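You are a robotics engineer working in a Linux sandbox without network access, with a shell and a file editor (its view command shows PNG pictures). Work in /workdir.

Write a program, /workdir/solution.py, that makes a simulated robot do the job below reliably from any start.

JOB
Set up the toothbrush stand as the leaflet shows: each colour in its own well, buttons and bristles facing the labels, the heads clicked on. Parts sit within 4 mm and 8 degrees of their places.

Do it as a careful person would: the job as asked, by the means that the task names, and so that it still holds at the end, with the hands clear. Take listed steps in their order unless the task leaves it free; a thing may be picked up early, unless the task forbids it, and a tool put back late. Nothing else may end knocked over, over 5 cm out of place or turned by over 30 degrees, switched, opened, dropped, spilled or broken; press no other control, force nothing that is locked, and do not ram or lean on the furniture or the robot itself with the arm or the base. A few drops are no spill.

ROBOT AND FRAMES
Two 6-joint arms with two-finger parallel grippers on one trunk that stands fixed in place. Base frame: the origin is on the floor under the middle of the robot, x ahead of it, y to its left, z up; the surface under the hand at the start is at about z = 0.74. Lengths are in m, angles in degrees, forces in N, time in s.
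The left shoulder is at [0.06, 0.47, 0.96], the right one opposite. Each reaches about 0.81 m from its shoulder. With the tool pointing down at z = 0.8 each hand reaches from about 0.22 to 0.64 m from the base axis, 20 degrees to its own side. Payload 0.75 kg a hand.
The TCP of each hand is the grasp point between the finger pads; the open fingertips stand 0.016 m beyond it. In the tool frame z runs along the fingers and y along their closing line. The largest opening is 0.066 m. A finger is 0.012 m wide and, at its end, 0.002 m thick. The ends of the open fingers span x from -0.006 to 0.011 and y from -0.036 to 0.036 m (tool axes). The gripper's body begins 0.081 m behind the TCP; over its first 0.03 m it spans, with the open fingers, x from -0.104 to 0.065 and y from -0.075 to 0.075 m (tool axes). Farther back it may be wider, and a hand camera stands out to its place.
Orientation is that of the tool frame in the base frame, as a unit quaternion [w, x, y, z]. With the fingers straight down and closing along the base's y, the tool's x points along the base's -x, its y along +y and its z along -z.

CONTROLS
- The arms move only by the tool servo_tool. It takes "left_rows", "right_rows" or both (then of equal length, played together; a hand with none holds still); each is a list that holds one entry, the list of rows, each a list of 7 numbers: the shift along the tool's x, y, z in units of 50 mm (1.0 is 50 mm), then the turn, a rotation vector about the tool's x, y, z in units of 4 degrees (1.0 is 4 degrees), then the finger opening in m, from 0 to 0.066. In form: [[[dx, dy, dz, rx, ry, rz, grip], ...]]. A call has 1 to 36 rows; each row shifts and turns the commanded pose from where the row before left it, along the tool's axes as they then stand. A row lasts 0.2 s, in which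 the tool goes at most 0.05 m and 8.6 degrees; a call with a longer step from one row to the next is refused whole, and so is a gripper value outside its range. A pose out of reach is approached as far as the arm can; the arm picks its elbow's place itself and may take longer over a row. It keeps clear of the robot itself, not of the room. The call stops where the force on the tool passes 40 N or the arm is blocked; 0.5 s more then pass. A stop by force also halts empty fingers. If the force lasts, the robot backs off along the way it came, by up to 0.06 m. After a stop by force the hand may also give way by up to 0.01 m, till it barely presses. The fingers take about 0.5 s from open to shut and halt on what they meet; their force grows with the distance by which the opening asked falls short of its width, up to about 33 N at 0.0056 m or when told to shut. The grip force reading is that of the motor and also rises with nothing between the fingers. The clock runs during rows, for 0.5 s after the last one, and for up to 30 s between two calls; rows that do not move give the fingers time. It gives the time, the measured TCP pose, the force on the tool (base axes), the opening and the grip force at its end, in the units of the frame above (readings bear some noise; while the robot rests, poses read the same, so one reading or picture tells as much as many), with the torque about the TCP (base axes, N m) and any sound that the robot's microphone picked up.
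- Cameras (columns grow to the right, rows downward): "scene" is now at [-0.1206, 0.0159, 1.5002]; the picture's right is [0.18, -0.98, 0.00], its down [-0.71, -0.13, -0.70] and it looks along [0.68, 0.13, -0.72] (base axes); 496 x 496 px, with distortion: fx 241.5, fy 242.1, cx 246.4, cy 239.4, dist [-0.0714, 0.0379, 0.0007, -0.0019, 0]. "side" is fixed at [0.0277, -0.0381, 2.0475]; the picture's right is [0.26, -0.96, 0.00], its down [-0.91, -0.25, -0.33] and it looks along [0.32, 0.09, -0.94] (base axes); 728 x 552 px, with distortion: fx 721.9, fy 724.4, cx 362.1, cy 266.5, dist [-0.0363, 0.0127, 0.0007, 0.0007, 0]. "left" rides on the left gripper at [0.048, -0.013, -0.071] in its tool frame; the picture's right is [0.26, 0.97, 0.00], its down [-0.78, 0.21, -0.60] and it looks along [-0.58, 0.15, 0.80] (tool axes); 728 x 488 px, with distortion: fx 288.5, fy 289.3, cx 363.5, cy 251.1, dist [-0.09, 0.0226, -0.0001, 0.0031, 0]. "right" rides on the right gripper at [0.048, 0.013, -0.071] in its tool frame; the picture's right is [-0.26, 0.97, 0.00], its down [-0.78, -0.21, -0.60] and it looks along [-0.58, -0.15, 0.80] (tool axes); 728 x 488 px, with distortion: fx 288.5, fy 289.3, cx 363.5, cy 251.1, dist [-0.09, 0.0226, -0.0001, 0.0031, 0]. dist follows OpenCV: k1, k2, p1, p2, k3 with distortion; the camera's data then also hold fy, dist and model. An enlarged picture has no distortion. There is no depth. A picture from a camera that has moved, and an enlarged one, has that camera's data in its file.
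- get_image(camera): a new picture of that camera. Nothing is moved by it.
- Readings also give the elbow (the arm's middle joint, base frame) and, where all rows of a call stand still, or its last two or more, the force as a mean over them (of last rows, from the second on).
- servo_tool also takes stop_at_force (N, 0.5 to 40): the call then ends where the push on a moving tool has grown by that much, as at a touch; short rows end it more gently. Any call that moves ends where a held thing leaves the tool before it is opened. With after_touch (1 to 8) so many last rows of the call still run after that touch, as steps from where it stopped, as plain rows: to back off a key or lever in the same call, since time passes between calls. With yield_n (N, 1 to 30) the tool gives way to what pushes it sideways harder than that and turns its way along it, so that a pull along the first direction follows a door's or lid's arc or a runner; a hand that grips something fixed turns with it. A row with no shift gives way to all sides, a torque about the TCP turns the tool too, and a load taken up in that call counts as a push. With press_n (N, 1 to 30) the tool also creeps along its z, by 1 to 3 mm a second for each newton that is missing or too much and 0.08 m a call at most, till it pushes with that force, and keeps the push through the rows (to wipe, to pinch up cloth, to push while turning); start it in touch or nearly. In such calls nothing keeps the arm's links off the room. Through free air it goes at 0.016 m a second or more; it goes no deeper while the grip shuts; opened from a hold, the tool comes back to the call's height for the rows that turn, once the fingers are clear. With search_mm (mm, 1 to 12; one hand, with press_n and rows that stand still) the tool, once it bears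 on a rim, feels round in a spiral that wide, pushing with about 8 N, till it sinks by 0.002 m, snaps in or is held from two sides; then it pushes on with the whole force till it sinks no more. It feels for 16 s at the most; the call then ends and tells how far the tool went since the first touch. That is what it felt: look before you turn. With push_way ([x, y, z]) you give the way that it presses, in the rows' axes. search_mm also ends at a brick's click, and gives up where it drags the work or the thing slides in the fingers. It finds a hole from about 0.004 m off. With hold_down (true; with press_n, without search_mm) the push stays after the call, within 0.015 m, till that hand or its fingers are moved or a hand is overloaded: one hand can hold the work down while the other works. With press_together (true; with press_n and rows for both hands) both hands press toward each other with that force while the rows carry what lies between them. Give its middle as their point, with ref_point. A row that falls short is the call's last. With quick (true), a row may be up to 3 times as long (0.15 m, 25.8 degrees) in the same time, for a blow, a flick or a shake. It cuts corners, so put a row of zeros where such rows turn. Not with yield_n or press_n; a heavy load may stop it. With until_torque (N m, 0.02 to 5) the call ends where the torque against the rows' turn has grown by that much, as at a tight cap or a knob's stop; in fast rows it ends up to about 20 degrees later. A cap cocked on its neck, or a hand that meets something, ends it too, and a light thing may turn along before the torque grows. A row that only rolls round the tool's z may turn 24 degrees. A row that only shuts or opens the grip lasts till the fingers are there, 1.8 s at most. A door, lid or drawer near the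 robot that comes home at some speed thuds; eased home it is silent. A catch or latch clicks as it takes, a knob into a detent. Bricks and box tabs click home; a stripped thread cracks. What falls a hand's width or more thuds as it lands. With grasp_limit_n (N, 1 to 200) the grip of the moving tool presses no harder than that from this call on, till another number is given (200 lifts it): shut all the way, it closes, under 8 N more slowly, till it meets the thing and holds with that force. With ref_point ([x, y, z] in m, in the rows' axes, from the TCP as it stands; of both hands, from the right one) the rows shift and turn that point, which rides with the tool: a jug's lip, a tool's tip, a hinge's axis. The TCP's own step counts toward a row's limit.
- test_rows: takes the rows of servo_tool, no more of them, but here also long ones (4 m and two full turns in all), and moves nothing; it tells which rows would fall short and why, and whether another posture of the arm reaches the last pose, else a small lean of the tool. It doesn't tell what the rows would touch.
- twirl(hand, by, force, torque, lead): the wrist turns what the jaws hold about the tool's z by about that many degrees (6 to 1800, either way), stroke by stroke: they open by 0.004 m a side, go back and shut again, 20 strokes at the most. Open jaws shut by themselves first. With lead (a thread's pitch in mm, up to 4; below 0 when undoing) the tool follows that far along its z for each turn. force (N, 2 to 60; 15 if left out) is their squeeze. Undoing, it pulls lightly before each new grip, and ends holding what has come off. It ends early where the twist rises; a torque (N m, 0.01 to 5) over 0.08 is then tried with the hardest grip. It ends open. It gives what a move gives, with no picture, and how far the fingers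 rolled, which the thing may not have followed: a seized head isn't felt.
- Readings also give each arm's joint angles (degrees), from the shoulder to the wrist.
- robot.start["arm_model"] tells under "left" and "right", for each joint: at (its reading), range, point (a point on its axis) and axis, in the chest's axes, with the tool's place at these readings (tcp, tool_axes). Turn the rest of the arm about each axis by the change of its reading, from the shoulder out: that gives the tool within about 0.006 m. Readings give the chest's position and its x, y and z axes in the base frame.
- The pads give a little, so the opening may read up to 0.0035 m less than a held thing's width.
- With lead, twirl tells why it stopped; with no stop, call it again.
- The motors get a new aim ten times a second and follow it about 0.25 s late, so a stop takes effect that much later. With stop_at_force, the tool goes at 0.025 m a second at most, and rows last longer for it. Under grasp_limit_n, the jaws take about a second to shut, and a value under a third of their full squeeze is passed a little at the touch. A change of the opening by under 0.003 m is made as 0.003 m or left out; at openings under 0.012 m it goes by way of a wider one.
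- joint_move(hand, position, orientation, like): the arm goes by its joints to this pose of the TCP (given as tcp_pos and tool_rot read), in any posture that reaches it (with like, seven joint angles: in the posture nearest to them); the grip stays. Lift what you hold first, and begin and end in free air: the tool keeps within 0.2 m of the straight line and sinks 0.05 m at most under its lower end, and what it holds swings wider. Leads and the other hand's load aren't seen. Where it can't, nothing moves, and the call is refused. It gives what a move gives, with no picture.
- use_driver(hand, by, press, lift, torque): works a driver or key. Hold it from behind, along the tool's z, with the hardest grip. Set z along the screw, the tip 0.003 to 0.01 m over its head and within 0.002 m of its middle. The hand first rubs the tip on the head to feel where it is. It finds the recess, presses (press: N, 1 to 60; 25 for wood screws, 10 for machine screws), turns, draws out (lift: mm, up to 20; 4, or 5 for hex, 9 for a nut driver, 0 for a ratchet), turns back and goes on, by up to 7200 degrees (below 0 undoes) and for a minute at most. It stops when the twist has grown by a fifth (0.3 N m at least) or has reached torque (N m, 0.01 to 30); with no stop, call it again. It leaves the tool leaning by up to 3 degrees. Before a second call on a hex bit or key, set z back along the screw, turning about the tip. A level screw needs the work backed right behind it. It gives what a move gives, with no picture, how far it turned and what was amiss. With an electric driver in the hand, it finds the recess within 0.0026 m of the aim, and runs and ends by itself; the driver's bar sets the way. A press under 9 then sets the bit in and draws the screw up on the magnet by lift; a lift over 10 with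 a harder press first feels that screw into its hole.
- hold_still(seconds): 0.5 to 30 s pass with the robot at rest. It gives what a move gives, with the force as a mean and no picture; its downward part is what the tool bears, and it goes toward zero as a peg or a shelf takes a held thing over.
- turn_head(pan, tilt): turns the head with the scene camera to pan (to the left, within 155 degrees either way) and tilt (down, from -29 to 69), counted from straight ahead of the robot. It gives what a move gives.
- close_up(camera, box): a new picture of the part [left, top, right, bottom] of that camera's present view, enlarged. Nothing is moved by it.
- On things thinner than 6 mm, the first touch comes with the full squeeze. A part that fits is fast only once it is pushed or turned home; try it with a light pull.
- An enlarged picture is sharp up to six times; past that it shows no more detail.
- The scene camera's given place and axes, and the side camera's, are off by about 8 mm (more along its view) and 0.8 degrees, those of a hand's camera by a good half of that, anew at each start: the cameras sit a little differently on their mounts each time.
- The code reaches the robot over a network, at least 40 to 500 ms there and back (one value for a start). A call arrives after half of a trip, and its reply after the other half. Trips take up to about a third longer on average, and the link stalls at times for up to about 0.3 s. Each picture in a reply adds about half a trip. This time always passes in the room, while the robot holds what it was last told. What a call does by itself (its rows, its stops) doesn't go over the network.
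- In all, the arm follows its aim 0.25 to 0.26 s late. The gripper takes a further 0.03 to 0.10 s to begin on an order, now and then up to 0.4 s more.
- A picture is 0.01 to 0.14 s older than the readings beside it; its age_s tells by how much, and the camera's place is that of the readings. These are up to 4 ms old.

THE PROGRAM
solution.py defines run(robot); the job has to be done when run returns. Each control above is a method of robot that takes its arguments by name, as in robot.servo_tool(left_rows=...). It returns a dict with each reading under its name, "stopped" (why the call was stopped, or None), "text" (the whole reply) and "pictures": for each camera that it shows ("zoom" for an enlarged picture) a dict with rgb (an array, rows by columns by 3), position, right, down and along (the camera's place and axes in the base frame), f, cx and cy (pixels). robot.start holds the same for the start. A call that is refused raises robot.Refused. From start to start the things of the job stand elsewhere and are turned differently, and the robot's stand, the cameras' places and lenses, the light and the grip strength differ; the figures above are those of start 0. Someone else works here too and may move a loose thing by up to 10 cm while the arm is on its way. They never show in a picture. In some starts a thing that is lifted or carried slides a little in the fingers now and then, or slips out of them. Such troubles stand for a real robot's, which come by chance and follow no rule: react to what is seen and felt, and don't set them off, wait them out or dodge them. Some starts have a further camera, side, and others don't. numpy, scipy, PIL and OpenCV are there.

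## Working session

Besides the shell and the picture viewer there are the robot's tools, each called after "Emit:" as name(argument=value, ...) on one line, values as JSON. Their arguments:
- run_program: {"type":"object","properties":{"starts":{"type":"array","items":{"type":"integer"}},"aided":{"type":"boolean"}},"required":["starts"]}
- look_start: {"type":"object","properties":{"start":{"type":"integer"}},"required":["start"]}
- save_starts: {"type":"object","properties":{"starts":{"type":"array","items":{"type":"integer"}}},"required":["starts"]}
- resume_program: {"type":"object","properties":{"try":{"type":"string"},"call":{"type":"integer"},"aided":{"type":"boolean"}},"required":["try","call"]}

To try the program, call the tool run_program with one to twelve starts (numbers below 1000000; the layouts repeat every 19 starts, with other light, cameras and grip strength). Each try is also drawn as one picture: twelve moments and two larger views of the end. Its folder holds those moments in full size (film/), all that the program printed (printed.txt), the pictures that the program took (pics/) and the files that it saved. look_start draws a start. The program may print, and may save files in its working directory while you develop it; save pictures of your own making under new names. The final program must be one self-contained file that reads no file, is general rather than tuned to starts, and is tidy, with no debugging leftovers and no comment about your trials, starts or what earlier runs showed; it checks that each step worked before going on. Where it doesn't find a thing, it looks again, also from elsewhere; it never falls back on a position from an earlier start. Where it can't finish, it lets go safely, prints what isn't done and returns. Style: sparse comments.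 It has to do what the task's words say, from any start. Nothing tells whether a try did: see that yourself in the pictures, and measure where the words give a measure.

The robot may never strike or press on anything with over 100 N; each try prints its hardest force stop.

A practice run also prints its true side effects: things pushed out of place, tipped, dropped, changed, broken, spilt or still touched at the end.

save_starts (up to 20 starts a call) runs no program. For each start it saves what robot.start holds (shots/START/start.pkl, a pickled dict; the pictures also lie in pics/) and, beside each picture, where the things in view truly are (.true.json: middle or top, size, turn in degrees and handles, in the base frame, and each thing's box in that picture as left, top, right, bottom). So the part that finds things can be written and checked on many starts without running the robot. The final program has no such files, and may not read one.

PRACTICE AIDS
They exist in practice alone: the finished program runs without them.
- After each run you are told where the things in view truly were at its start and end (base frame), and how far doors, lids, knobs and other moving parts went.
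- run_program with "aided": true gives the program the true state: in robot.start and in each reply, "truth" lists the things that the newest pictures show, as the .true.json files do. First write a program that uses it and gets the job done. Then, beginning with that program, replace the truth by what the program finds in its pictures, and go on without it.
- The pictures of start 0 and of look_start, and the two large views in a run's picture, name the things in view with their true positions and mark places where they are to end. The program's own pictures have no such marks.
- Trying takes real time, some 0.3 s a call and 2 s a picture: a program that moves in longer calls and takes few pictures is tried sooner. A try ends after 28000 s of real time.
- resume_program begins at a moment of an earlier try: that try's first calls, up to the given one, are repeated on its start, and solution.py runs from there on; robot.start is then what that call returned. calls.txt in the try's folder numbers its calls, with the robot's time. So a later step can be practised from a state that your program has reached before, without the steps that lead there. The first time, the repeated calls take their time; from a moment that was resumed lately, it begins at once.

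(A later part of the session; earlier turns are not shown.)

```bash
cd /workdir && ls runs/036_start124 && cat runs/036_start124/printed.txt && wc -l runs/036_start124/calls.txt && ls runs/036_start124/pics | wc -l && sed -n 1,140p runs/036_start124/calls.txt | cut -c1-220
```

```text
calls.txt
film
film.png
pics
printed.txt
solution.py
Setback: the timer does not go in
Setback: the timer does not go in
Setback: the timer does not go in
Setback: the timer does not go in
Setback: the timer does not go in
Setback: the timer does not go in
Setback: no way for the right arm
Setback: the timer does not go in
Setback: the timer does not go in
Setback: no way for the right arm
Setback: the timer does not go in
Setback: the timer does not go in
Setback: the timer does not go in
Setback: the timer does not go in
Setback: the timer does not go in
Setback: the timer does not go in
Setback: the pink handle does not go in
Setback: the head is not where it was
Setback: the head is not where it was
Setback: the head is not where it was
Setback: the head is not where it was
Setback: the head is not where it was
Setback: the head is not where it was
Setback: the head is not where it was
Setback: the head is not where it was
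Not done: head on the pink handle, hood on the pink handle, hood on the blue handle, hood on the green handle
3001 runs/036_start124/calls.txt
1114
1 3.3 s servo_tool
2 6.2 s servo_tool
3 11.4 s servo_tool
4 12.3 s joint_move
5 16.7 s servo_tool
6 17.7 s joint_move
7 17.9 s close_up
8 20.1 s close_up
9 20.4 s close_up
10 20.8 s close_up
11 51.1 s close_up
12 60.1 s servo_tool
13 61.1 s joint_move
14 62.3 s hold_still
15 62.5 s close_up
16 64.4 s hold_still
17 64.6 s close_up
18 66.1 s hold_still
19 66.3 s close_up
20 72.9 s servo_tool
21 73.8 s joint_move
22 75.0 s hold_still
23 75.2 s close_up
24 76.7 s hold_still
25 77.0 s close_up
26 78.4 s hold_still
27 78.6 s close_up
28 83.8 s servo_tool
29 84.8 s joint_move
30 86.0 s hold_still
31 86.2 s close_up
32 87.6 s hold_still
33 87.8 s close_up
34 93.4 s servo_tool
35 94.3 s joint_move
36 100.6 s servo_tool
37 101.5 s joint_move
38 102.7 s hold_still
39 102.9 s close_up
40 104.8 s hold_still
41 105.0 s close_up
42 106.4 s hold_still
43 106.6 s close_up
44 111.0 s servo_tool
45 111.9 s joint_move
46 113.1 s hold_still
47 113.3 s close_up
48 114.8 s hold_still
49 115.0 s close_up
50 116.6 s hold_still
51 116.8 s close_up
52 122.5 s servo_tool
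53 123.5 s joint_move
54 124.7 s hold_still
55 124.9 s close_up
56 126.5 s hold_still
57 126.7 s close_up
58 128.1 s hold_still
59 128.3 s close_up
60 135.4 s servo_tool
61 136.3 s joint_move
62 136.5 s close_up
63 142.6 s servo_tool
64 143.5 s joint_move
65 144.7 s hold_still
66 144.9 s close_up
67 147.9 s servo_tool
68 148.9 s joint_move
69 150.1 s hold_still
70 150.3 s close_up
71 151.9 s servo_tool
72 154.2 s servo_tool
73 155.3 s servo_tool
74 156.5 s servo_tool
75 157.6 s servo_tool
76 159.7 s servo_tool
77 161.6 s servo_tool
78 169.2 s servo_tool
79 170.1 s joint_move
80 171.3 s hold_still
81 171.5 s close_up
82 180.6 s servo_tool
83 181.6 s joint_move
84 182.8 s hold_still
85 183.0 s close_up
86 184.3 s hold_still
87 184.6 s close_up
88 189.4 s servo_tool
89 190.4 s joint_move
90 191.3 s joint_move
91 192.2 s joint_move
92 193.3 s servo_tool
93 194.5 s servo_tool
94 195.6 s servo_tool
95 196.5 s joint_move
96 197.5 s joint_move
97 198.4 s joint_move
98 199.3 s joint_move
99 201.0 s servo_tool
100 202.3 s servo_tool
101 203.2 s joint_move
102 204.4 s hold_still
103 204.7 s close_up
104 206.0 s hold_still
105 206.2 s close_up
106 210.2 s servo_tool
107 211.2 s joint_move
108 212.1 s joint_move
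109 213.0 s joint_move
110 214.1 s servo_tool
111 215.0 s joint_move
112 215.9 s joint_move
113 216.8 s joint_move
114 217.7 s joint_move
115 219.5 s servo_tool
116 221.4 s servo_tool
117 223.3 s servo_tool
118 224.8 s servo_tool
119 225.8 s joint_move
120 227.0 s hold_still
121 227.2 s close_up
122 228.5 s hold_still
123 228.8 s close_up
124 234.2 s servo_tool
125 235.1 s joint_move
126 236.1 s joint_move
127 237.0 s joint_move
128 238.1 s servo_tool
129 239.2 s servo_tool
130 240.3 s servo_tool
131 241.3 s joint_move
132 242.2 s joint_move
133 243.2 s joint_move
134 244.1 s joint_move
135 245.8 s servo_tool
136 247.7 s servo_tool
137 249.6 s servo_tool
138 251.2 s servo_tool
139 252.1 s joint_move
140 253.3 s hold_still
```

```bash
cd /workdir && cat src/g_plan.py src/f_cell.py
```

```text
# ---------------------------------------------------------------- planning grips

# Tilts from 90 on serve to turn a fallen part; the last four of them take it at its other end.
TILTS, AZIMUTHS = np.r_[0:76:5, 90, -90, -105, 90, -90, -105, -125], np.arange(0, 360, 5)
# For each kind: height of the grip (mm), reach of the fingertips past the axis (mm), squeeze (N), best tilt.
GRIPS = {"timer": (56, 8, 14, 25), "handle": (130, 9, 200, 20), "ring": (0, 4.3, 12, 15),
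         "head": (14, 7, 200, 45), "hood": (61, 8, 10, 35)}
FACING = ("handle", "head")
HOVER, SLIDE, RELAY_COST = 15 * MM, 22 * MM, 5.0

Move = namedtuple("Move", "cost part arm grip seat bearing")


class Grips:
    """All the ways to hold a part, by tilt and azimuth: the tool's pose in the part's frame."""

    def __init__(self, part):
        height, reach, self.squeeze, best = GRIPS[part.kind]
        tilt, radius = TILTS[:, None] + 0.0 * AZIMUTHS, RADIUS[part.kind]
        if part.lying:
            reach = min(reach, max(radius - 6.5, 2.5))
        sin, cos = abs(np.sin(np.radians(tilt))), np.maximum(np.cos(np.radians(tilt)), 0.01)
        other_end = min(HEIGHT[part.kind] - height, 1.3 * height)
        height = np.maximum(height, 2 + 4.6 * sin + reach * cos)
        height[-4:] = other_end
        self.pad = np.array([3.5, 0, 15.35 - reach]) * MM
        self.poses = shift(z=height * MM) @ slant(AZIMUTHS, tilt) @ shift(*-self.pad)
        clear = np.minimum((radius + 12) / np.maximum(sin, 0.01), (HEIGHT[part.kind] - height + 12) / cos)
        self.backs = self.poses @ shift(z=-(clear + reach) * MM)
        self.width = 2 * radius * MM
        self.cost = np.where(abs(tilt) < 90, ((tilt - best) / 32) ** 2, np.inf)
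        if part.kind == "head" and not part.lying:  # its stem has eight flats, and rolls if it is held by a corner
            self.cost[:, AZIMUTHS % 45 > 0] = np.inf


class Station:
    """A place where a part is taken up or put down, and what each grip costs there."""

    def __init__(self, cell, part, pose, lift, solids):
        self.cell, self.part, self.solids = cell, part, solids
        self.grips, self.joints, self.costs = Grips(part), {}, {}
        tools = pose @ self.grips.poses
        roll = abs(tools[..., 2, 1])
        for arm in cell.arms:
            q = arm.solve(np.array([tools, pose @ self.grips.backs, shift(z=lift) @ tools]))
            cost = strain(q[0]) + 0.5 * strain(q[1:]).max(0) + (roll / 0.07) ** 2
            for failed in (tool for user, tool in cell.shunned if user is arm):
                cost += 7 * np.exp(-(((tools - failed) / [0.5, 0.5, 0.5, 0.03]) ** 2).sum((-1, -2)))
            smooth = (abs(q - q[0]) < 50).all((0, -1)) & (roll < 0.1)
            self.joints[arm], self.costs[arm] = q, np.where(reachable(q).all(0) & smooth, cost, np.inf)

    def check_room(self, margin=3 * MM):
        for arm, cost in self.costs.items():
            good = np.isfinite(cost)
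            if good.any():
                at, back, up = self.joints[arm][:, good]
                balls = arm.balls(np.array([at, (at + back) / 2, back, (at + up) / 2, up]), self.grips.width + PLAY)
                body = balls[..., 2 * len(FINGER):, :]
                gap = np.minimum(clearance(balls, self.solids), headroom(body)).min(0)
                gap[self.part.lying & (headroom(balls[0]) < -0.3 * MM)] = 0
                cost[good] += np.where(gap > margin, (np.maximum(16 * MM - gap, 0) / (6 * MM)) ** 2, np.inf)
        return self

    def cheapest(self):
        return min((cost + self.grips.cost).min(initial=99) for cost in self.costs.values())


def source_of(cell, part, solids=None):
    """The station where a part is now; in a hand, it has just the one grip."""
    solids = cell.solids(cell.stack(part)) if solids is None else solids
    station = Station(cell, part, part.pose, part.lift, solids)
    for arm in cell.arms:
        if arm.part is part:
            for cost in station.costs.values():
                cost[:] = np.inf
            station.costs[arm][arm.hold] = station.grips.cost[arm.hold] = 0
            return station
    return station.check_room()


class Seat:
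    """Where one of these parts goes on its host, and the heights above that at which it has to find its way in."""

    def __init__(self, parts, host, position, *gates):
        self.parts, self.host, self.T = parts, host, shift(*np.array(position) * MM)
        self.gates, self.entry = [gate * MM for gate in gates], gates[0] * MM
        self.part, self.good = None, False

    @property
    def pose(self):
        return self.host.pose @ self.T

    def goal(self, bearing):
        return self.pose @ turn(2, bearing - yaw(self.pose))

    def solids(self):
        return self.parts[0].solids(self.pose)

    def jostle(self):
        if isinstance(self.host, Thing):
            self.host.jostle()

    def holds(self, part):
        offset = place(inv(self.pose) @ part.pose)
        return norm(offset[:2]) < 3 * MM and offset[2] < self.entry - 5 * MM

    def station(self, cell, part, more=()):
        beneath = cell.stack(self.host) if self.host in cell.handles else []
        return Station(cell, part, self.pose, self.entry + HOVER, cell.solids([part, *beneath]) + list(more))


def turns(fixed, free, arm):
    """For each yaw of the free station, the cost of the best grip that serves both, with that grip's index."""
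    steps = np.arange(len(AZIMUTHS))
    turned = np.moveaxis(free.costs[arm][:, (steps[:, None] + steps) % len(steps)], 1, 0)
    total = (fixed.grips.cost + fixed.costs[arm] + turned).reshape(len(steps), -1)
    return total.min(1), total.argmin(1)


def spots(cell, part, more):
    """Free places on the table to put a part down on, with a cost for being near other things."""
    points = np.array([(x, y, TABLE) for x in np.arange(0.285, 0.6, 0.04) for y in np.arange(-0.3, 0.5, 0.04)])
    gaps = distance(points + 5 * MM * Z, cell.solids([part]) + list(more), 0.09)
    return [(Seat([part], cell.table, point / MM, 0), ((0.09 - gap) / 0.04) ** 2)
            for point, gap in zip(points, gaps) if gap > 0.035]


def cheaper(move, plan, places):
    """This move or a better one to one of these places; the room at a place is checked only where there is hope."""
    hopes = np.array([plan(*option).cost for option in places])
    for i in np.argsort(hopes)[:40]:
        if hopes[i] < move.cost:
            places[i][2].check_room()
            move = min(move, plan(*places[i]), key=lambda option: option.cost)
    return move


def plan_turn(cell, source, move, more):
    """A move that lays a fallen part down again, pointing so that it can then be gripped at many tilts."""
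    part, places = source.part, []
    poses = part.laid(np.arange(0, 360, 45), 180 - 5 * round(heading(part.pose[2]) / 5))
    for (spot, extra), pose in itertools.product(spots(cell, part, more)[::3], poses):
        bed = Seat([part], cell.table, (0, 0, 0), 0)
        bed.T = spot.T @ pose
        if distance(apply(bed.T, part.balls()[:, :3]), [*source.solids, *more], 0.05).min() > 0.04:
            places.append((bed, extra, bed.station(cell, part, more)))

    def lay(bed, extra, station):
        onward = min(cost[(TILTS >= 50) & (TILTS <= 70)].min(1).clip(max=60).mean() for cost in station.costs.values())
        costs = np.array([source.costs[arm] + station.costs[arm] for arm in cell.arms])
        side, *grip = np.unravel_index(costs.argmin(), costs.shape)
        return Move(costs.min() + 2 * onward + extra, part, cell.arms[side], tuple(grip), bed, yaw(bed.pose))

    return cheaper(move, lay, places)


def plan_move(cell, part, seat, aside=False, more=()):
    """The next move of a part: into its seat, or to a spot on the table from which it gets there better."""
    source, target = source_of(cell, part), seat.station(cell, part).check_room()
    facing = part.kind in FACING

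    def best(goal, station, extra):
        moves = []
        for arm in cell.arms:
            cost, grip = turns(source, station, arm)
            k = (cost + extra).argmin()
            moves.append(Move((cost + extra)[k], part, arm, divmod(grip[k], len(AZIMUTHS)), goal,
                              yaw(goal.pose) + AZIMUTHS[k]))
        return min(moves, key=lambda move: move.cost)

    def relay(spot, extra, station):
        onward = np.min([turns(target, station, arm)[0] for arm in cell.arms], 0).clip(max=60)
        return best(spot, station, (onward if facing else onward.min()) + extra + RELAY_COST)

    move = best(seat, target, np.where(aside | (facing & (AZIMUTHS > 0)), np.inf, 0))
    if move.cost > source.cheapest() + target.cheapest() + RELAY_COST:
        places = [(spot, extra, spot.station(cell, part, more)) for spot, extra in spots(cell, part, more)]
        move = cheaper(move, relay, places)
    return plan_turn(cell, source, move, more) if part.lying and not np.isfinite(move.cost) else move


def next_seat(cell, seats):
    """The seat to fill first, so that it does not bar the way to the others."""
    costs = {}

    def cost(seat, filled):
        if (seat, filled) not in costs:
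            more = [solid for other in filled for solid in other.solids()]
            costs[seat, filled] = seat.station(cell, seat.parts[0], more).check_room().cheapest()
        return costs[seat, filled]

    return min(itertools.permutations(seats),
               key=lambda order: sum(cost(seat, frozenset(order[:i])) for i, seat in enumerate(order)))[0]


# ---------------------------------------------------------------- the cell: looking and travelling

WALL, CEILING, CRUISE = 0.80, 1.45, 0.95
TRUNK = prism(200, 700, 1, 773, 834, shift(x=-19.5))


def reachable(q):
    return ((q > JOINT_LOW) & (q < JOINT_HIGH)).all(-1)


def strain(q):
    """Cost of a posture: a straight elbow or wrist moves less exactly, and a joint near its end has no play."""
    _, _, elbow, roll, wrist, twist = np.moveaxis(q, -1, 0)
    excess = [(50 - elbow) / 8, (26 - wrist) / 9, (wrist - 105) / 12, (abs(twist) - 150) / 15, abs(roll) / 90]
    return (np.maximum(excess, 0) ** 2).sum(0)


def headroom(balls):
    x, _, z, radius = np.moveaxis(balls, -1, 0)
    return (np.minimum(np.minimum(z - TABLE, CEILING - z), WALL - x) - radius).min(-1)


class Cell:
    def __init__(self, robot):
        self.robot, self.belief = robot, Belief()
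        self.clicked = False
        self.arms = [Arm(self, "left"), Arm(self, "right")]
        data = robot.start["pictures"]["scene"]
        self.camera = Camera(self.belief, "scene", data, None, told_pose(data), spread([7, 7, 12], 0.7))
        self.table = Node(self.belief)
        self.stand, self.leaflet, self.block, self.timer = (Thing(self.table, kind)
                                                            for kind in ("stand", "leaflet", "block", "timer"))
        self.handles, self.rings = ([Thing(self.table, kind, c) for c in COLOURS] for kind in ("handle", "ring"))
        self.heads, self.hoods = ([Thing(self.table, kind) for _ in COLOURS] for kind in ("head", "hood"))
        self.parts = [*self.handles, self.timer, *self.heads, *self.rings, *self.hoods]
        self.things = [self.leaflet, self.stand, self.block, *self.parts]
        self.shunned = []

    def call(self, control, **arguments):
        reply = getattr(self.robot, control)(**arguments)
        for arm in self.arms:
            arm.read(reply)
        self.clicked |= "snap" in reply["text"] or "click" in reply["text"]
        return reply

    def other(self, arm):
        return self.arms[arm is self.arms[0]]

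    def stack(self, thing):
        """The thing with what it stands in, or with the handle that it is on and all on that."""
        if thing in self.handles:
            return [other for other in self.things if thing in (other, other.parent)]
        return self.stack(thing.parent) if thing.parent in self.handles else [thing, thing.parent]

    def solids(self, but=()):
        return [TRUNK] + [s for thing in self.things if thing.known and thing not in but for s in thing.solids()]

    def photo(self, camera, points):
        if camera is not self.camera:
            self.call("hold_still", seconds=0.5)
        return Picture(camera, self.robot.close_up(camera=camera.name, box=camera.box(points))["pictures"]["zoom"])

    def screens(self, camera, but=()):
        """The solids and balls that can hide something from this camera."""
        balls = np.vstack([arm.balls(lens=camera is not arm.camera) for arm in self.arms])
        return self.solids([*self.hoods, self.leaflet, *but]), balls

    def viewer(self, picture, thing):
        """Gives, for a pose of the thing before the camera, the part of its outline that can be seen."""
        pose, screens = thing.pose, self.screens(picture.camera, [thing] * (thing.kind == "ring"))

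        def outline(T):
            eye = inv(T)[:3, 3]
            rows = thing.outline(eye)
            points = apply(T, rows[:, :3])
            rows = rows[(points[:, 2] > 0.03) & picture.holds(picture.pixels(points))]
            return rows[in_sight(apply(pose, eye), apply(pose, rows[:, :3]), *screens)]

        return outline

    def fit(self, picture, thing, slack=0):
        T, H = self.belief.relate(picture.camera, thing)
        return Fit(picture, self.viewer(picture, thing), T, H @ self.belief.P @ H.T + slack), H

    def measure(self, picture, thing):
        """True where the picture shows the thing (which is then noted), False where not, None where it cannot."""
        fit, H = self.fit(picture, thing)
        if len(fit.rows) < 14:
            return None
        if fit.merit() < 0.9:
            fit = max(fit, self.fit(picture, thing)[0], key=Fit.merit)
        if fit.merit() < 0.83:
            loose = max((self.fit(picture, thing, thing.slack * share)[0] for share in (0.1, 1)), key=Fit.merit)
            if loose.merit() > max(fit.merit() + 0.15, 0.7) and loose.count > 20:
                thing.loosen(loose.cov - fit.cov)
                fit = loose
        if fit.quality < 0.6 or fit.surprise > 40:
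            return None if fit.quality > 0.45 or len(fit.rows) < 25 else False
        fit.tell(self.belief, H)
        return True

    def look(self, camera, things, points=None):
        """Measures the things in a new picture, and tells how it went for each."""
        picture = self.photo(camera, things[-1].corners() if points is None else points)
        return [self.measure(picture, thing) for thing in things]

    def calibrate_fingers(self, arm):
        rows = finger_outline(arm.width / MM)
        rows[:, :3] *= MM
        picture = self.photo(arm.camera, apply(arm.tool.pose, rows[:, :3]))
        T, H = self.belief.relate(arm.camera, arm.tool)
        fit = max((Fit(picture, lambda _: rows, T, H @ self.belief.P @ H.T) for _ in range(6)), key=Fit.merit)
        if fit.quality > 0.9:
            fit.tell(self.belief, H)
        return fit.quality > 0.9

    def room(self, arm, q, solids, opening=None):
        """The gap round the arm and its load at joints q."""
        balls = arm.balls(q, opening, arm.part)
        centres, radii = balls[..., :3], balls[..., 3]
        other = self.other(arm)
        other = other.balls(np.array([other.q, *other.claims]), part=other.part).reshape(-1, 4)
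        other, some = other[other[:, 3] > 6 * MM][::2], np.s_[..., ::3, None]
        apart = norm(centres[..., ::3, None, :] - other[:, :3]) - radii[some] - other[:, 3] - 0.035
        return np.minimum(np.minimum(clearance(balls, solids), apart.min((-1, -2))), headroom(balls))

    def route(self, arm, goal):
        """Joint waypoints to the goal that keep clear of everything and keep the load upright."""
        solids, ends = self.solids(self.stack(arm.part) if arm.part else ()), np.array([arm.q, goal])
        tools = arm.tool_at(ends)
        gaps = np.maximum(self.room(arm, ends, solids), -4 * MM) - 1.5 * MM
        tipping = 180 if arm.part is None else (25 if arm.part in self.handles else 45) + lean(tools @ arm.part.T).max()

        def free(q):
            tool = arm.tool_at(q)
            needed = (gaps + 0.2 * norm(tool[:, None, :3, 3] - tools[:, :3, 3])).min(1)
            upright = arm.part is None or lean(tool @ arm.part.T) < tipping
            return (self.room(arm, q, solids) > np.minimum(needed, 0.02)) & upright

        def passable(a, b):
            between = np.linspace(a, b, int(abs(b - a) @ [1.4, 1.4, 1, 0.3, 0.5, 0.3] / 1.2) + 2)
            return free(between[len(between) // 7::4]).all() and free(between).all()

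        lows = arm.balls(ends, part=arm.part)
        rise = np.clip(CRUISE - (lows[..., 2] - lows[..., 3]).min(1), 0, None)
        arch = arm.solve(arm.drawn_in(shift(z=rise) @ tools))
        ways = [[goal]]
        if norm(tools[0, :2, 3] - tools[1, :2, 3]) > 0.06 or abs(goal - arm.q).max() > 40:
            swung = blend(*arch, np.linspace(0, 1, 2 + int(abs(arch[1] - arch[0]).max() / 20)))
            ways = [[*way, goal] for way in (swung, arch) if reachable(way).all()] + ways
        for way in ways:
            if all(passable(a, b) for a, b in zip([arm.q, *way], way)):
                return way
        for count in (120, 300, 300):
            size = RANDOM.uniform(0.1, 1, (count, 1)) * count / 120
            vias = arm.tool_at(blend(*ends, np.clip(RANDOM.uniform(-0.3, 1.3, count), 0, 1)))
            vias[:, :3, 3] += size * RANDOM.normal([0, 0, 0.1], 0.05, (count, 3)) - vias[:, :3, 2] * size * 0.05
            vias = arm.solve(arm.drawn_in(vias)) + size * RANDOM.normal(0, 4, (count, 6))
            vias[:, 2] = np.maximum(vias[:, 2], 42)
            vias = vias[reachable(vias)]
            nodes = np.vstack([ends, vias[free(vias)]])
            cost = norm((nodes[:, None] - nodes) * [1, 1, 1, 0.4, 0.5, 0.3]) + 3
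            passed = set()
            for _ in range(3 * count):
                before = dijkstra(cost, indices=1, return_predecessors=True)[1]
                chain = [0]
                while before[chain[-1]] >= 0:
                    chain.append(before[chain[-1]])
                if chain[-1] != 1:
                    break
                for a, b in zip(chain, chain[1:]):
                    if (a, b) not in passed and not passable(nodes[a], nodes[b]):
                        cost[a, b] = cost[b, a] = np.inf
                        break
                    passed.add((a, b))
                else:
                    return nodes[chain[1:]]
        raise Setback(f"no way for the {arm.side} arm")

    def travel(self, arm, q):
        if abs(q - arm.q).max() > 1.5:
            if not any(arm.follow(self.route(arm, q), 0.03 if arm.part else 0.042) for _ in range(2)):
                raise Setback(f"the {arm.side} arm was stopped on its way")
            arm.arrive(q)

    def free_arms(self):
        return [arm for arm in self.arms if arm.part is None]

    def withdraw(self):
        """Takes the empty hands home."""
        arms = sorted(self.free_arms(), key=lambda arm: -arm.pose[2, 3])
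        for arm in arms * 2:
            try:
                self.travel(arm, arm.home)
            except Setback:
                arm.line(shift(z=0.03) @ arm.tool.pose @ shift(z=-0.01))
        for arm in arms:
            self.travel(arm, arm.home)

    def vantages(self, arm, points, dislike=None, but=(), near=0.2, floor=TABLE):
        """Postures from which the arm's camera sees these points, as (cost, joints), the best first."""
        middle = (points.min(0) + points.max(0)) / 2
        nearest = max(near, 2.4 * norm(points - middle).max())
        swing, tilt, away = (v.ravel() for v in np.meshgrid(np.arange(-165, 166, 15), np.arange(0, 61, 12),
                                                            nearest + np.array([0, 0.05, 0.11, 0.2, 0.3])))
        tools = slant(heading(middle - arm.mount[:3, 3]) + swing, tilt)
        aside = np.radians(22)
        tools[:, :3, 3] = middle - apply(tools @ arm.camera.T, np.array([0, -np.sin(aside), np.cos(aside)])
                                         * away[:, None, None])[:, 0]
        q = arm.solve(tools)
        eyes = (tools @ arm.camera.T)[:, :3, 3]
        cost = away / 0.12 + 0.3 * strain(q) + abs(q - arm.q).max(1) / 150 + (swing / 110) ** 4
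        if dislike is not None:
            cost += dislike(unit(eyes - middle))
        good = np.flatnonzero(reachable(q))
        good = good[(self.room(arm, q[good], self.solids([arm.part])) > 0.025) & (tools[good, 2, 3] > floor + 0.04)]
        good = good[np.argsort(cost[good])][:80]
        solids, balls = self.solids([self.leaflet, *but]), self.other(arm).balls()
        for i in good:
            cost[i] += 8 * (1 - in_sight(eyes[i], points, solids, balls).mean())
        return [(cost[i], q[i]) for i in good[np.argsort(cost[good])]]

    def peer(self, arms, points, dislike=None, **options):
        """Takes one of these arms to where its camera sees the points, and gives that camera."""
        choice = [(cost, arm, q) for arm in arms for cost, q in self.vantages(arm, points, dislike, **options)[:3]]
        for _, arm, q in sorted(choice, key=lambda option: option[0]):
            try:
                self.travel(arm, q)
                return arm.camera
            except Setback:
                continue
        return self.camera
```

```bash
cd /workdir && cat dev.py build.sh st.py; cat src/h_search.py
```

```text
# ================================================================ development only
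import pickle, time, traceback, builtins
np.set_printoptions(precision=1, suppress=True, linewidth=200)
LOGFILE = open('log.txt', 'w') if 'OFFLINE' not in globals() else None
def say(*a):
    builtins.print(*a, file=LOGFILE, flush=True)
def print(*a):
    builtins.print(*a)
    if LOGFILE: say(*a)
SHOTS = []; T_BEGIN = time.time()
def overlay(picture):
    if not hasattr(picture, 'draw'):
        picture.draw = np.clip(picture.image * 1.25, 0, 255).astype(np.uint8); picture.lines = 0
    return picture.draw
FITS = []; LAST = []
_fit = Cell.fit
def dev_fit(self, picture, thing, slack=0):
    fit, H = _fit(self, picture, thing, slack); LAST.append(fit); return fit, H
Cell.fit = dev_fit
_tell = Fit.tell
def dev_tell(self, belief, H): self.told = True; LAST.append(self); _tell(self, belief, H)
Fit.tell = dev_tell
def draw(cell, picture, thing, fit, k):
    if hasattr(fit, 'miss') and LOGFILE:
        im = overlay(picture); uv = picture.pixels(apply(fit.T, fit.rows[:, :3]))
        for p, m in zip(uv, fit.miss): cv2.circle(im, tuple(int(v) for v in p * 8), 11, (0, 255, 0) if abs(m) < 1.2 else (255, 0, 0), -1, cv2.LINE_AA, 3)
        picture.lines += 1
        cv2.putText(im, f'{picture.file} {picture.camera.name} {thing.name} q{fit.quality:.2f} n{len(fit.rows)} s{fit.surprise:.0f} k{k}', (3, 16 + 14 * picture.lines), 0, .5, (255, 255, 0), 1)
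        cv2.imwrite(f'o{picture.file:03d}.jpg', im[..., ::-1], [cv2.IMWRITE_JPEG_QUALITY, 80])
def err(cell, thing):
    e = true_error(cell, thing); return '' if e is None else f' true{e}'
_measure = Cell.measure
def dev_measure(self, picture, thing):
    LAST.clear(); before = thing.pose; r = _measure(self, picture, thing); k = ([i for i, f in enumerate(LAST) if hasattr(f, 'told')] + [0])[0]; fit = LAST[k]
    draw(self, picture, thing, fit, k)
    if len(fit.rows) >= 14:
        say(f"    m {picture.file} {picture.camera.name} {thing.name}: { {True: '', False: 'NO ', None: 'UNSURE '}[r]}q{fit.quality:.2f} s{fit.surprise:.0f} n{len(fit.rows)}" + f" LOOSE{k}" * (k > 0) + f" d{norm((thing.pose - before)[:3, 3]) * 1e3:.1f}" + err(self, thing))
    return r
Cell.measure = dev_measure
_find = Search.find
def dev_find(self, thing, pictures):
    LAST.clear(); t0 = time.process_time(); _find(self, thing, pictures)
    if thing.found: draw(self, LAST[-1].picture, thing, LAST[-1], 9)
    say(f'    f {pictures[0].file} {pictures[0].camera.name} {thing.name}:', f'q{LAST[-1].quality:.2f} n{len(LAST[-1].rows)} at {thing.pose[:3, 3] * 1e3} lean {lean(thing.pose):.0f}' + err(self, thing) if thing.found else 'missing', f'{time.process_time() - t0:.0f}s')
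Search.find = dev_find
_front = Search.front
def dev_front(self, picture, part):
    r = _front(self, picture, part); say('    front', picture.file, part.name, np.array(r)); return r
Search.front = dev_front
_lose = Search.lose
def dev_lose(self, thing):
    print('  LOSE', thing.name, 'call', self.robot.n, 'pic', self.robot.photos - 1); _lose(self, thing)
Search.lose = dev_lose
def dev6(T):
    v = log(T); return np.r_[v[:3] * 1e3, np.degrees(v[3:])]
def traced(cls, name):
    inner = getattr(cls, name)
    def f(self, *a, **k):
        r = inner(self, *a, **k); cell = self.cell; seat = getattr(cell, 'aiming', None)
        if seat is not None and self.part is not None:
            d = dev6(inv(seat[0].goal(seat[1])) @ self.part.pose)
            say('      ', name, d.round(1), *([a[2], np.array(cell.robot.last[self.side + '_force']), a[3]] if name == 'push' else []))
        return r
    setattr(cls, name, f)
for _n in ('line', 'settle', 'push', 'creep'): traced(Arm, _n)
TRACE = []
_lead = Arm.lead
def dev_lead(self, q):
    self.want = q; return _lead(self, q)
Arm.lead = dev_lead
_drive = Arm.drive
def dev_drive(self, control, **k):
    import sys; q0 = self.q
    try: return _drive(self, control, **k)
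    finally:
        f = sys._getframe(1); names = []
        while f and len(names) < 5: names.append(f.f_code.co_name); f = f.f_back
        r = self.cell.robot
        TRACE.append(dict(n=r.n, t=r.time, side=self.side, control=control, by=names, q0=q0, q=self.q, aim=self.aim, want=getattr(self, 'want', None), way=self.way.copy(), learnt=self.learnt.copy(), force=r.last.get(self.side + '_force'), width=self.width, part=self.part and self.part.name))
Arm.drive = dev_drive
_insert = Hands.insert
def dev_insert(self, arm, seat, T):
    self.aiming = seat, T; return _insert(self, arm, seat, T)
Hands.insert = dev_insert
_take = Hands.take
def dev_take(self, move):
    self.aiming = None; say(f'TAKE {move.part.name} {move.arm.side} tilt {TILTS[move.grip[0]]} cost {move.cost:.1f} call {self.robot.n} t {self.robot.time:.0f}', 'RELAY' * (move.seat.host is self.table), 'LYING' * bool(move.part.lying), 'TURN' * bool(lean(move.seat.pose) > 45)); _take(self, move); say('    width', move.arm.width)
Hands.take = dev_take
_put = Hands.put
def dev_put(self, move):
    _put(self, move); part = move.part; self.aiming = None
    say('  PUT', part.name, dev6(inv(move.seat.goal(move.bearing)) @ part.pose), f'askew {wrap(yaw(part.pose) - yaw(self.stand.pose)):.1f}' * (part.kind in FACING), err(self, part), 'click' * (part.kind == 'head' and self.clicked))
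Hands.put = dev_put
_advance = Job.advance
def dev_advance(self):
    checkpoint(self); _advance(self)
Job.advance = dev_advance
class Saver(pickle.Pickler):
    def reducer_override(self, obj):
        if type(obj).__name__ in globals() and type(obj) is globals()[type(obj).__name__] and not isinstance(obj, Rotation):
            return getattr, (Maker, type(obj).__name__), obj.__dict__
        return NotImplemented
    def persistent_id(self, obj): return 'maker' if obj is Maker else None
class _Maker:
    def __getattr__(self, name): return object.__new__(globals()[name])
Maker = _Maker()
class Loader(pickle.Unpickler):
    def persistent_load(self, pid): return Maker
def checkpoint(cell):
    if not LOGFILE: return
    robot, cell.robot, cell.aiming = cell.robot, None, None
    try:
        with open(f'state{robot.n:04d}.pkl', 'wb') as f: Saver(f).dump((cell, robot.truth, robot.n))
    except Exception as e: print('checkpoint failed', e)
    finally: cell.robot = robot
def restore(path, robot):
    cell, truth, n = Loader(open(path, 'rb')).load(); cell.robot = robot; robot.n = n; robot.truth = truth; cell.rise = lambda: None; return cell
class Spy:
    def __init__(s, robot): s._r = robot; s.start = robot.start; s.Refused = robot.Refused; s.n = s.photos = 0; s.truth = robot.start.get('truth', []); s.time = 0
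    def __getattr__(s, name):
        def f(**kw):
            if time.time() - T_BEGIN > 5400: raise SystemExit('watchdog')
            try: r = getattr(s._r, name)(**kw)
            except s.Refused as e: say('  REFUSED', s.n, name, str(e)[:200]); raise
            s.n += 1; s.photos += name == 'close_up'; s.last = r; s.time = r.get('time_s', s.time)
            if r.get('truth'): s.truth = r['truth']
            if r.get('stopped'): print('  STOP', s.n, r['stopped'][:150])
            odd = [l for l in r['text'].split('\n') if not l.startswith(('left', 'right', 'chest', 'head', 'time_s', 'stopped', 'stops so far'))]
            if odd and (name != 'close_up' or 'heard' in r['text']): say('  TEXT', s.n, [l[:160] for l in odd])
            return r
        return f
_photo = Cell.photo
def dev_photo(self, camera, points):
    p = _photo(self, camera, points); p.file = self.robot.photos - 1; return p
Cell.photo = dev_photo
TRUE_NAME = dict(stand='toothbrush stand', leaflet='toothbrush stand leaflet', block='peg block', timer='sand timer', head='brush head', hood='brush hood', handle='%s brush handle', ring='%s ring')
def true_poses(truth, thing):
    name = TRUE_NAME[thing.kind] % thing.colour if thing.colour else TRUE_NAME[thing.kind]
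    return [shift(*t['centre'][:2], t['foot_top_z'][0]) @ turn(2, t['yaw']) @ shift(y=.001 * (thing.kind == 'head')) for t in truth if t['name'] == name]
def true_error(cell, thing):
    c = true_poses(cell.robot.truth, thing)
    if not c: return None
    T = min(c, key=lambda T: norm(T[:3, 3] - thing.pose[:3, 3]))
    return np.r_[(thing.pose[:3, 3] - T[:3, 3]) * 1e3, wrap(yaw(thing.pose) - yaw(T)) * (thing.kind in ('stand', 'block', 'head', 'handle'))].round(1)
def seed(cell, truth):
    for thing in cell.things:
        c = true_poses(truth, thing); k = [t for t in cell.things if t.name == thing.name].index(thing)
        if k < len(c):
            thing.rest(cell.table, c[k], spread(np.array([3, 3, .2]), np.array([.05, .05, 1.5])), on_table(c[k], 6, 12)); thing.faced = True
        else: print('not in truth', thing.name)
def sd(cell, a, b):
    T, H = cell.belief.relate(a, b); s = np.sqrt(np.diag(H @ cell.belief.P @ H.T)); return np.r_[s[:3] * 1e3, np.degrees(s[3:])]
def run(robot):
    cell = restore(RESUME, Spy(robot)) if 'RESUME' in globals() else Job(Spy(robot)); t0 = time.time()
    try:
        if 'experiment' in globals(): experiment(cell)
        else: cell.work(); cell.finish()
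    except (Exception, SystemExit): print(traceback.format_exc()[-1500:])
    finally: pickle.dump(TRACE, open('trace.pkl', 'wb')); print('real', round(time.time() - t0), 'cpu', round(time.process_time()), 'calls', cell.robot.n, 'pics', cell.robot.photos, 'sim', round(cell.robot.time))
#!/bin/sh
cd /workdir && cat src/[a-z]_*.py "$@" > solution.py && python3 -m py_compile solution.py && wc -l solution.py
exec(open('/workdir/off.py').read())
_d=open('/workdir/dev.py').read(); exec(_d[_d.index('class Saver'):_d.index('class Spy')])
def load(path):
    r=R(); return restore(path,r)
def picture_files(run):
    return sorted((f[:-4] for f in glob.glob(f'/workdir/runs/{run}/pics/*_zoom.png')), key=lambda f: int(f.split('/')[-1].split('_')[0]))
def picture_calls(run):
    return [int(l.split()[0]) for l in open(f'/workdir/runs/{run}/calls.txt') if 'close_up' in l]
def picture_data(f):
    d=json.load(open(f+'.json')); d['rgb']=cv2.imread(f+'.png')[...,::-1]; return d


# ---------------------------------------------------------------- finding things

WORKTOP = (0.15, 0.85), (-0.5, 0.76)
STRIPS = (-0.5, -0.06), (-0.06, 0.34), (0.34, 0.76)
IN_SEAT = spread([1.5, 1.5, 7], [2, 2, 10])
SEATED = spread([0.9, 0.9, 0.4], [0.6, 0.6, 6])
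PEG_LIFT = 25 * MM
# For each kind: the step of the search (mm), the yaws to try, its paint, and points (mm) that show that paint.
SEARCH = {
    "leaflet": (12, range(-125, -54, 4), "light", [(x, -96 + 0.53 * z, z) for x in (-200, 200) for z in (9, 130, 250)]),
    "stand": (5, range(0, 360, 6), "light", [(x, y, 26) for x in (-104, -52, 0, 52, 104) for y in (-8, 28)]),
    "block": (4, range(0, 180, 6), "wood", [(x, y, 10) for x in (-62, -22, 22, 62) for y in (-14, 14)]),
    "handle": (2.5, [0], None, [(0, 0, z) for z in (45, 55, 65, 75, 85)]),
    "timer": (2.5, [0], "orange", [(0, 0, z) for z in (6, 12, 76, 82)]),
    "ring": (2, [0], None, [(x, y, 8) for x in (-6.5, 6.5) for y in (-6.5, 6.5)]),
    "head": (2, range(0, 360, 45), "light", [(0, 0, z) for z in (6, 14, 22, 30)]),
    "hood": (2.5, [0], "clear", [(0, 0, z) for z in (15, 30, 45, 60, 75)]),
}


def table_grid(step):
    x, y = np.meshgrid(*(np.arange(*span, step) for span in WORKTOP))
    return np.c_[x.ravel(), y.ravel(), np.full(x.size, TABLE)]


GRID = table_grid(0.02)


def around(points, pad, height):
    """Corners of the space over the table round these points."""
    low, high = np.min(points, 0)[:2] - pad, np.max(points, 0)[:2] + pad
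    return np.array(list(itertools.product(*zip(low, high), (TABLE, TABLE + height))))


def on_table(pose, mm, degrees):
    """Covariance of a thing that can slide, turn and roll on the table."""
    up = np.outer(pose[2, :3], pose[2, :3])
    cov = spread(0.1, 0.05) if pose[2, 2] > 0.9 else spread(0.5, 1)
    cov[:3, :3] += (mm * MM) ** 2 * (np.eye(3) - up)
    cov[3:, 3:] += np.radians(degrees) ** 2 * (up + np.outer(Z, Z)) / 2
    return cov


def bearings(thing):
    """The ways a thing may stand on the table, and those it may lie in if it has fallen."""
    ways = list(turn(2, np.array(SEARCH[thing.kind][1], float)))
    if thing.fallen and thing.kind in RADIUS:
        for roll in (0, 90, 180, 270) if thing.kind == "head" else (0,):
            ways += thing.laid(np.arange(0, 360, min(0.8 / thing.height, 20)), roll)
    return ways


def unlike(directions):
    """Dislike of views from these directions."""
    return lambda ways: 4 * np.max([np.zeros(len(ways)), *(ways @ way for way in directions)], 0) ** 6


def way_to(camera, thing):
    return unit(place(camera.pose) - apply(thing.pose, Z * thing.height / 2))


class Search(Cell):
    def __init__(self, robot):
        super().__init__(robot)
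        self.doubt, self.refuted, self.labels = {}, [], np.zeros((3, 3))
        for thing in self.things:
            self.wonder(thing)

    def reach(self, grid):
        return np.min([norm((grid - place(arm.mount))[:, :2]) for arm in self.arms], 0)

    def wonder(self, thing):
        """Starts a search: for each place on the table, how likely the thing is there."""
        self.doubt[thing] = np.where((self.reach(GRID) < 0.75) & (GRID[:, 0] < 0.72), 0.1, 0.02)
        if thing.strayed:
            self.doubt[thing] += 3 * np.exp(-(norm((GRID - place(thing.pose))[:, :2]) / 0.13) ** 2)

    def lose(self, thing):
        self.refuted.append((thing.kind, apply(thing.pose, Z * thing.height / 2)))
        struck = any(part.fallen and not part.found for part in self.parts)
        thing.fallen |= struck or thing.parent not in (self.table, self.block)
        thing.put(self.table, thing.pose, 0)
        thing.found, thing.faced, thing.strayed = False, thing.kind != "handle", True
        self.wonder(thing)
        for part in self.parts:
            if part.parent is thing and thing is not self.stand:
                self.lose(part)

    def unexplained(self, picture, but=()):
        """The pixels that show neither an arm nor a known thing."""
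        mask, view = np.zeros(picture.size[::-1], np.uint8), inv(picture.camera.pose)
        mask[3:-3, 3:-3] = 1
        out = spokes(np.radians(np.arange(15, 360, 30)))
        for T, size in self.solids(but)[1:]:
            section = np.sign(out) * size[:3] + out * (size[3] + 2 * MM)
            points = apply(view @ T, np.vstack([section + way * Z * (size[2] + 2 * MM) for way in (-1, 1)]))
            if points[:, 2].min() > 0.02:
                cv2.fillConvexPoly(mask, cv2.convexHull(picture.pixels(points).astype(np.int32)), 0)
        balls = self.screens(picture.camera)[1]
        for centre, radius in zip(apply(view, balls[:, :3]), balls[:, 3]):
            if centre[2] > max(0.3 * norm(centre), radius):
                size = int(picture.f * radius / centre[2]) + 4
                cv2.circle(mask, picture.pixels(centre).astype(int).tolist(), size, 0, -1)
        return mask > 0

    def vacant(self, grid):
        """Which places on the table are neither taken nor behind the leaflet."""
        x, y, _ = apply(inv(self.leaflet.pose), grid).T
        behind = self.leaflet.known & (abs(x) < 0.21) & (y > -0.1)
        return ~behind & (distance(grid + 4 * MM * Z, self.solids(), 0.02) > 4 * MM)

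    def scan(self, picture, thing):
        """Poses on the table at which the picture looks like the thing, as (score, pose)."""
        step, _, paint, marks = SEARCH[thing.kind]
        view, grid = inv(picture.camera.pose), table_grid(step * MM)
        grid = grid[picture.holds(picture.pixels(apply(view, grid)))]
        grid = grid[self.vacant(grid) & ((self.reach(grid) < 0.8) | (thing not in self.parts))]
        for kind, position in self.refuted:
            if kind == thing.kind and picture.camera is self.camera:
                grid = grid[norm((grid - position)[:, :2]) > 15 * MM]
        if not len(grid):
            return []
        free = self.unexplained(picture, [self.leaflet] * (thing.kind in ("handle", "timer")))
        table = np.median(picture.at(picture.image, apply(view, grid[::7])), 0)
        painted = (picture.image - table) @ PAINT[paint or thing.colour] / table.mean()
        painted = free & (painted > (0.028 if paint == "clear" else 0.15))
        found, seen = [], apply(view, grid)
        for bearing in bearings(thing):
            offsets = apply(bearing, np.array(marks) * MM) @ view[:3, :3].T
            likely = grid[picture.at(painted, seen[:, None] + offsets).mean(1) > 0.45]
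            patches = np.round(likely[:, :2] / 0.07) @ [1, 100]
            for patch in np.unique(patches):
                places = likely[patches == patch]
                centre = places.mean(0)
                T = view @ shift(*centre) @ bearing
                rows = thing.outline(place(inv(T)))
                rows = rows[RANDOM.permutation(len(rows))[:70]]
                points = apply(T, rows[:, :3]) + ((places - centre) @ view[:3, :3].T)[:, None]
                blur = 0.6 * step * MM * picture.f / norm(place(T))
                shown = picture.evidence(picture.pixels(points), picture.normals(T, rows)[1], rows, blur)
                counted = picture.at(free, points)
                scores = (shown * counted).sum(1) / np.maximum(counted.sum(1), 0.65 * len(rows))
                found.append((scores.max(), shift(*places[scores.argmax()]) @ bearing))
        return found

    def find(self, thing, pictures):
        """Notes the thing where one of these pictures shows it on the table."""
        guesses = [(score, pose, picture) for picture in pictures
                   for score, pose in self.scan(picture, thing) if score > 0.42]
        before, best, step = thing.pose, (0, None, None), SEARCH[thing.kind][0]
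        for score, pose, picture in sorted(guesses, key=lambda guess: -guess[0])[:6]:
            thing.put(self.table, pose, 0)
            cov = on_table(pose, 0.7 * step, 5) + spread(0.5, 0.7)
            ray = unit(apply(inv(pose), place(picture.camera.pose)))
            cov[:3, :3] += np.outer(ray, ray) * (12 * MM) ** 2
            thing.found = True
            fit = Fit(picture, self.viewer(picture, thing), inv(picture.camera.pose) @ pose, cov)
            thing.found = False
            if fit.quality > 0.65 and fit.count > 16:
                best = max(best, (fit.quality + 0.5 * score, pose, fit), key=lambda option: option[0])
        _, pose, fit = best
        if fit is None:
            thing.put(self.table, before, 0)
        else:
            thing.rest(self.table, pose, on_table(pose, 40, 15), on_table(pose, 6, 12))
            fit.tell(self.belief, self.belief.relate(fit.picture.camera, thing)[1])

    def find_heads(self, camera):
        """Notes the heads that stand on the block's pegs."""
        picture = self.photo(camera, around(self.block.corners(), 0.01, 0.085))
        for peg in shift(np.array(PEGS) * MM, 0, BLOCK_TOP * MM):
            missing = [head for head in self.heads if not head.found]
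            taken = any(head.parent is self.block and norm(place(head.T - peg)) < 0.02 for head in self.heads)
            if taken or not missing:
                continue
            head, before = missing[0], missing[0].pose
            head.rest(self.block, peg, 0, IN_SEAT, PEG_LIFT)
            angle = self.front(picture, head)[0]
            square = abs(wrap(2 * angle)) < 40
            angle = 180 * round(angle / 180) if square else angle
            head.put(self.block, peg @ turn(2, angle), spread([0.5, 0.5, 0.2], [0.3, 0.3, 1 if square else 6]))
            if not self.measure(picture, head):
                head.put(self.table, before, 0)
                head.found = False

    def front(self, picture, part):
        """The turn that brings a handle's button or a head's bristles to where the picture shows them,
        by how much that beats the other turns, and by how much it beats none."""
        start, faced, scores, angles = part.T, part.faced, [], np.arange(0, 360, 6)
        part.faced = True
        for angle in angles:
            part.T = start @ turn(2, angle)
            T = inv(picture.camera.pose) @ part.pose
            rows = self.viewer(picture, part)(T)
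            uv, normal, _ = picture.normals(T, rows)
            scores.append((picture.evidence(uv, normal, rows, 0.8 * MM * picture.f / norm(place(T))) - 0.3).sum())
        part.T, part.faced = start, faced
        return wrap(angles[np.argmax(scores)]), max(scores) - np.median(scores), max(scores) - scores[0]

    def turn_about(self, part, angle):
        A, slot, P = adjoint(turn(2, -angle)), part.slot, self.belief.P
        part.T = part.T @ turn(2, angle)
        P[slot] = A @ P[slot]
        P[:, slot] = P[:, slot] @ A.T
        part.slack = A @ part.slack @ A.T
        part.loosen(spread(0, 5 * Z))

    def reverse(self, picture, part):
        """Turns a lying part end for end, if the picture shows it better so."""
        start, middle = part.T, shift(*apply(part.T, Z * min(part.height, SHOULDER * MM) / 2))
        other, merits = middle @ turn(2, 180) @ inv(middle) @ start, []
        for T in (other, start):
            part.T = T
            merits.append(max(self.fit(picture, part, 0.1 * part.slack)[0].merit() for _ in range(3)))
        better = merits[0] > max(merits[1] + 0.05, 0.75)
        if better:
            part.rest(self.table, other, on_table(other, 3, 3), on_table(other, 6, 12))
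        return better

    def view_button(self, handle, side, tried=()):
        """Brings a hand's camera before this side of a handle."""
        points = apply(handle.pose, np.array([(x, 0, z) for x in (-10, 10) for z in (85, 110, 140)]) * MM)
        stale = unlike(tried)
        return self.peer(self.free_arms(), points, lambda ways: stale(ways) + 7 * (1 - ways @ side), but=[handle])

    def inspect(self, handle):
        """Measures a handle in its well from the side of its button."""
        self.withdraw()
        picture = self.photo(self.view_button(handle, -handle.pose[:3, 1]), handle.corners())
        seen = self.measure(picture, handle)
        angle, gain, lead = self.front(picture, handle)
        if seen and gain > 6 and lead > (2.5 if abs(angle) < 20 else 7):
            self.turn_about(handle, angle)
            self.measure(picture, handle)
        return seen

    def face(self, handle):
        """Finds a handle's button, looking from one side after the other."""
        side, tried = -X, []
        for attempt in range(6):
            camera = self.view_button(handle, side, tried)
            picture = self.photo(camera, handle.corners())
            if not self.measure(picture, handle):
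                raise Lost(handle)
            angle, gain, _ = self.front(picture, handle)
            if gain > 6:
                self.turn_about(handle, angle)
                handle.faced = bool(gain > 10 or attempt > 0)
                if handle.faced and self.measure(picture, handle):
                    return
                handle.faced, side = False, -handle.pose[:3, 1]
            else:
                tried.append(way_to(camera, handle))
                side = -0.3 * np.mean(tried, 0) * [1, 1, 0]
        raise Setback(f"the {handle.name} does not show its button")

    def comb(self, pictures):
        """Searches these pictures for whatever is missing."""
        for thing in self.things:
            if thing is self.heads[0] and self.block.found and not all(head.found for head in self.heads):
                self.find_heads(pictures[0].camera)
            if not thing.found and (thing.kind != "head" or thing.strayed or thing.fallen):
                self.find(thing, pictures)
        for picture in pictures:
            points = apply(inv(picture.camera.pose), GRID + 5 * MM * Z)
            seen = picture.holds(picture.pixels(points)) & picture.at(self.unexplained(picture), points)
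            seen &= in_sight(place(picture.camera.pose), GRID + 5 * MM * Z, [TRUNK], np.empty((0, 4)))
            for doubt in self.doubt.values():
                doubt[seen] *= 0.3 if picture.camera is self.camera else 0.1

    def seek(self, things, looks=8):
        """Looks for the missing ones of these things: from the head, then with the hands where they may be hidden."""
        if all(thing.found for thing in things):
            return
        self.comb([self.photo(self.camera, around([(0.19, y0), (0.76, y1)], 0, 0.19)) for y0, y1 in STRIPS])
        near, tried = norm(GRID[:, None, :2] - GRID[:, :2]) < 0.09, []
        for _ in range(looks):
            missing = [thing for thing in things if not thing.found]
            if not missing:
                break
            doubt = self.doubt[missing[0]] * self.vacant(GRID)
            patch = near[(near @ doubt ** 2).argmax()]
            places = GRID[patch & (doubt >= 0.5 * doubt[patch].max())] + 5 * MM * Z
            camera = self.peer(self.free_arms(), places, unlike(tried[-1:]), near=0.28, floor=CRUISE)
            tried.append(unit(place(camera.pose) - places.mean(0)))
            self.comb([self.photo(camera, around(places, 0.05, missing[0].height))])
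            self.doubt[missing[0]][patch] *= 0.5
        self.withdraw()

    def absent(self, picture, thing):
        fits = (self.fit(picture, thing, thing.slack * share)[0] for share in (0.03, 0.3))
        return all(len(fit.rows) >= 20 and fit.quality < 0.5 for fit in fits)

    def loose_things(self):
        return [thing for thing in self.things[1:] if thing.found and thing.loose]

    def patrol(self, things):
        """Checks from the head that these things are still there, and by hand where they may hide each other."""
        self.withdraw()
        picture = self.photo(self.camera, np.vstack([thing.corners() for thing in things]))
        for thing in things:
            if thing.known and self.absent(picture, thing):
                if self.absent(self.photo(self.camera, thing.corners()), thing):
                    if thing.loose or self.verify(thing) is False:
                        self.lose(thing)

    def verify(self, part):
        """Measures a part from close by."""
        camera = self.peer(self.free_arms(), part.corners(), lambda ways: 4 * part.loose * (1 - ways[:, 2]),
                           but=[part], floor=CRUISE)
        seen = self.look(camera, [part])[0]
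        self.withdraw()
        return seen

    def read_labels(self, picture):
        marks = [[(x + dx, y, LABEL_Z) for dx in range(-18, 19, 3) for y in (-32, -27, -22)] for x in WELLS[:3]]
        points = apply(inv(picture.camera.pose) @ self.stand.pose, np.array(marks) * MM)
        self.labels += picture.at(picture.image, points).mean(1) @ np.array([PAINT[c] for c in COLOURS]).T

    def calibrate(self, arm):
        """Learns how an arm and its camera truly stand, from its fingers and from views of the stand."""
        tried, good, fingers = [], 0, 0
        while (good < 3 or not fingers) and len(tried) < 7:
            arm.opening = 0.04 + 0.012 * (len(tried) % 2)
            camera = self.peer([arm], self.stand.corners(), unlike(tried), near=0.42 - 0.05 * good,
                               floor=CRUISE + (0.02 if good else 0.05))
            tried.append(way_to(camera, self.stand))
            fingers += fingers < 2 and self.calibrate_fingers(arm)
            picture = self.photo(camera, around(self.stand.corners(), 0.005 if good else 0.04, 0.03))
            if self.measure(picture, self.stand):
                good += 1
                self.read_labels(picture)
                picture = self.photo(camera, around(self.stand.corners(), 0.2, 0.1))
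                for thing in self.loose_things()[1:]:
                    if self.measure(picture, thing) is False:
                        self.lose(thing)
                self.comb([picture])
        self.withdraw()
        if not good:
            raise Lost(self.stand)
        arm.calibrated = True
```

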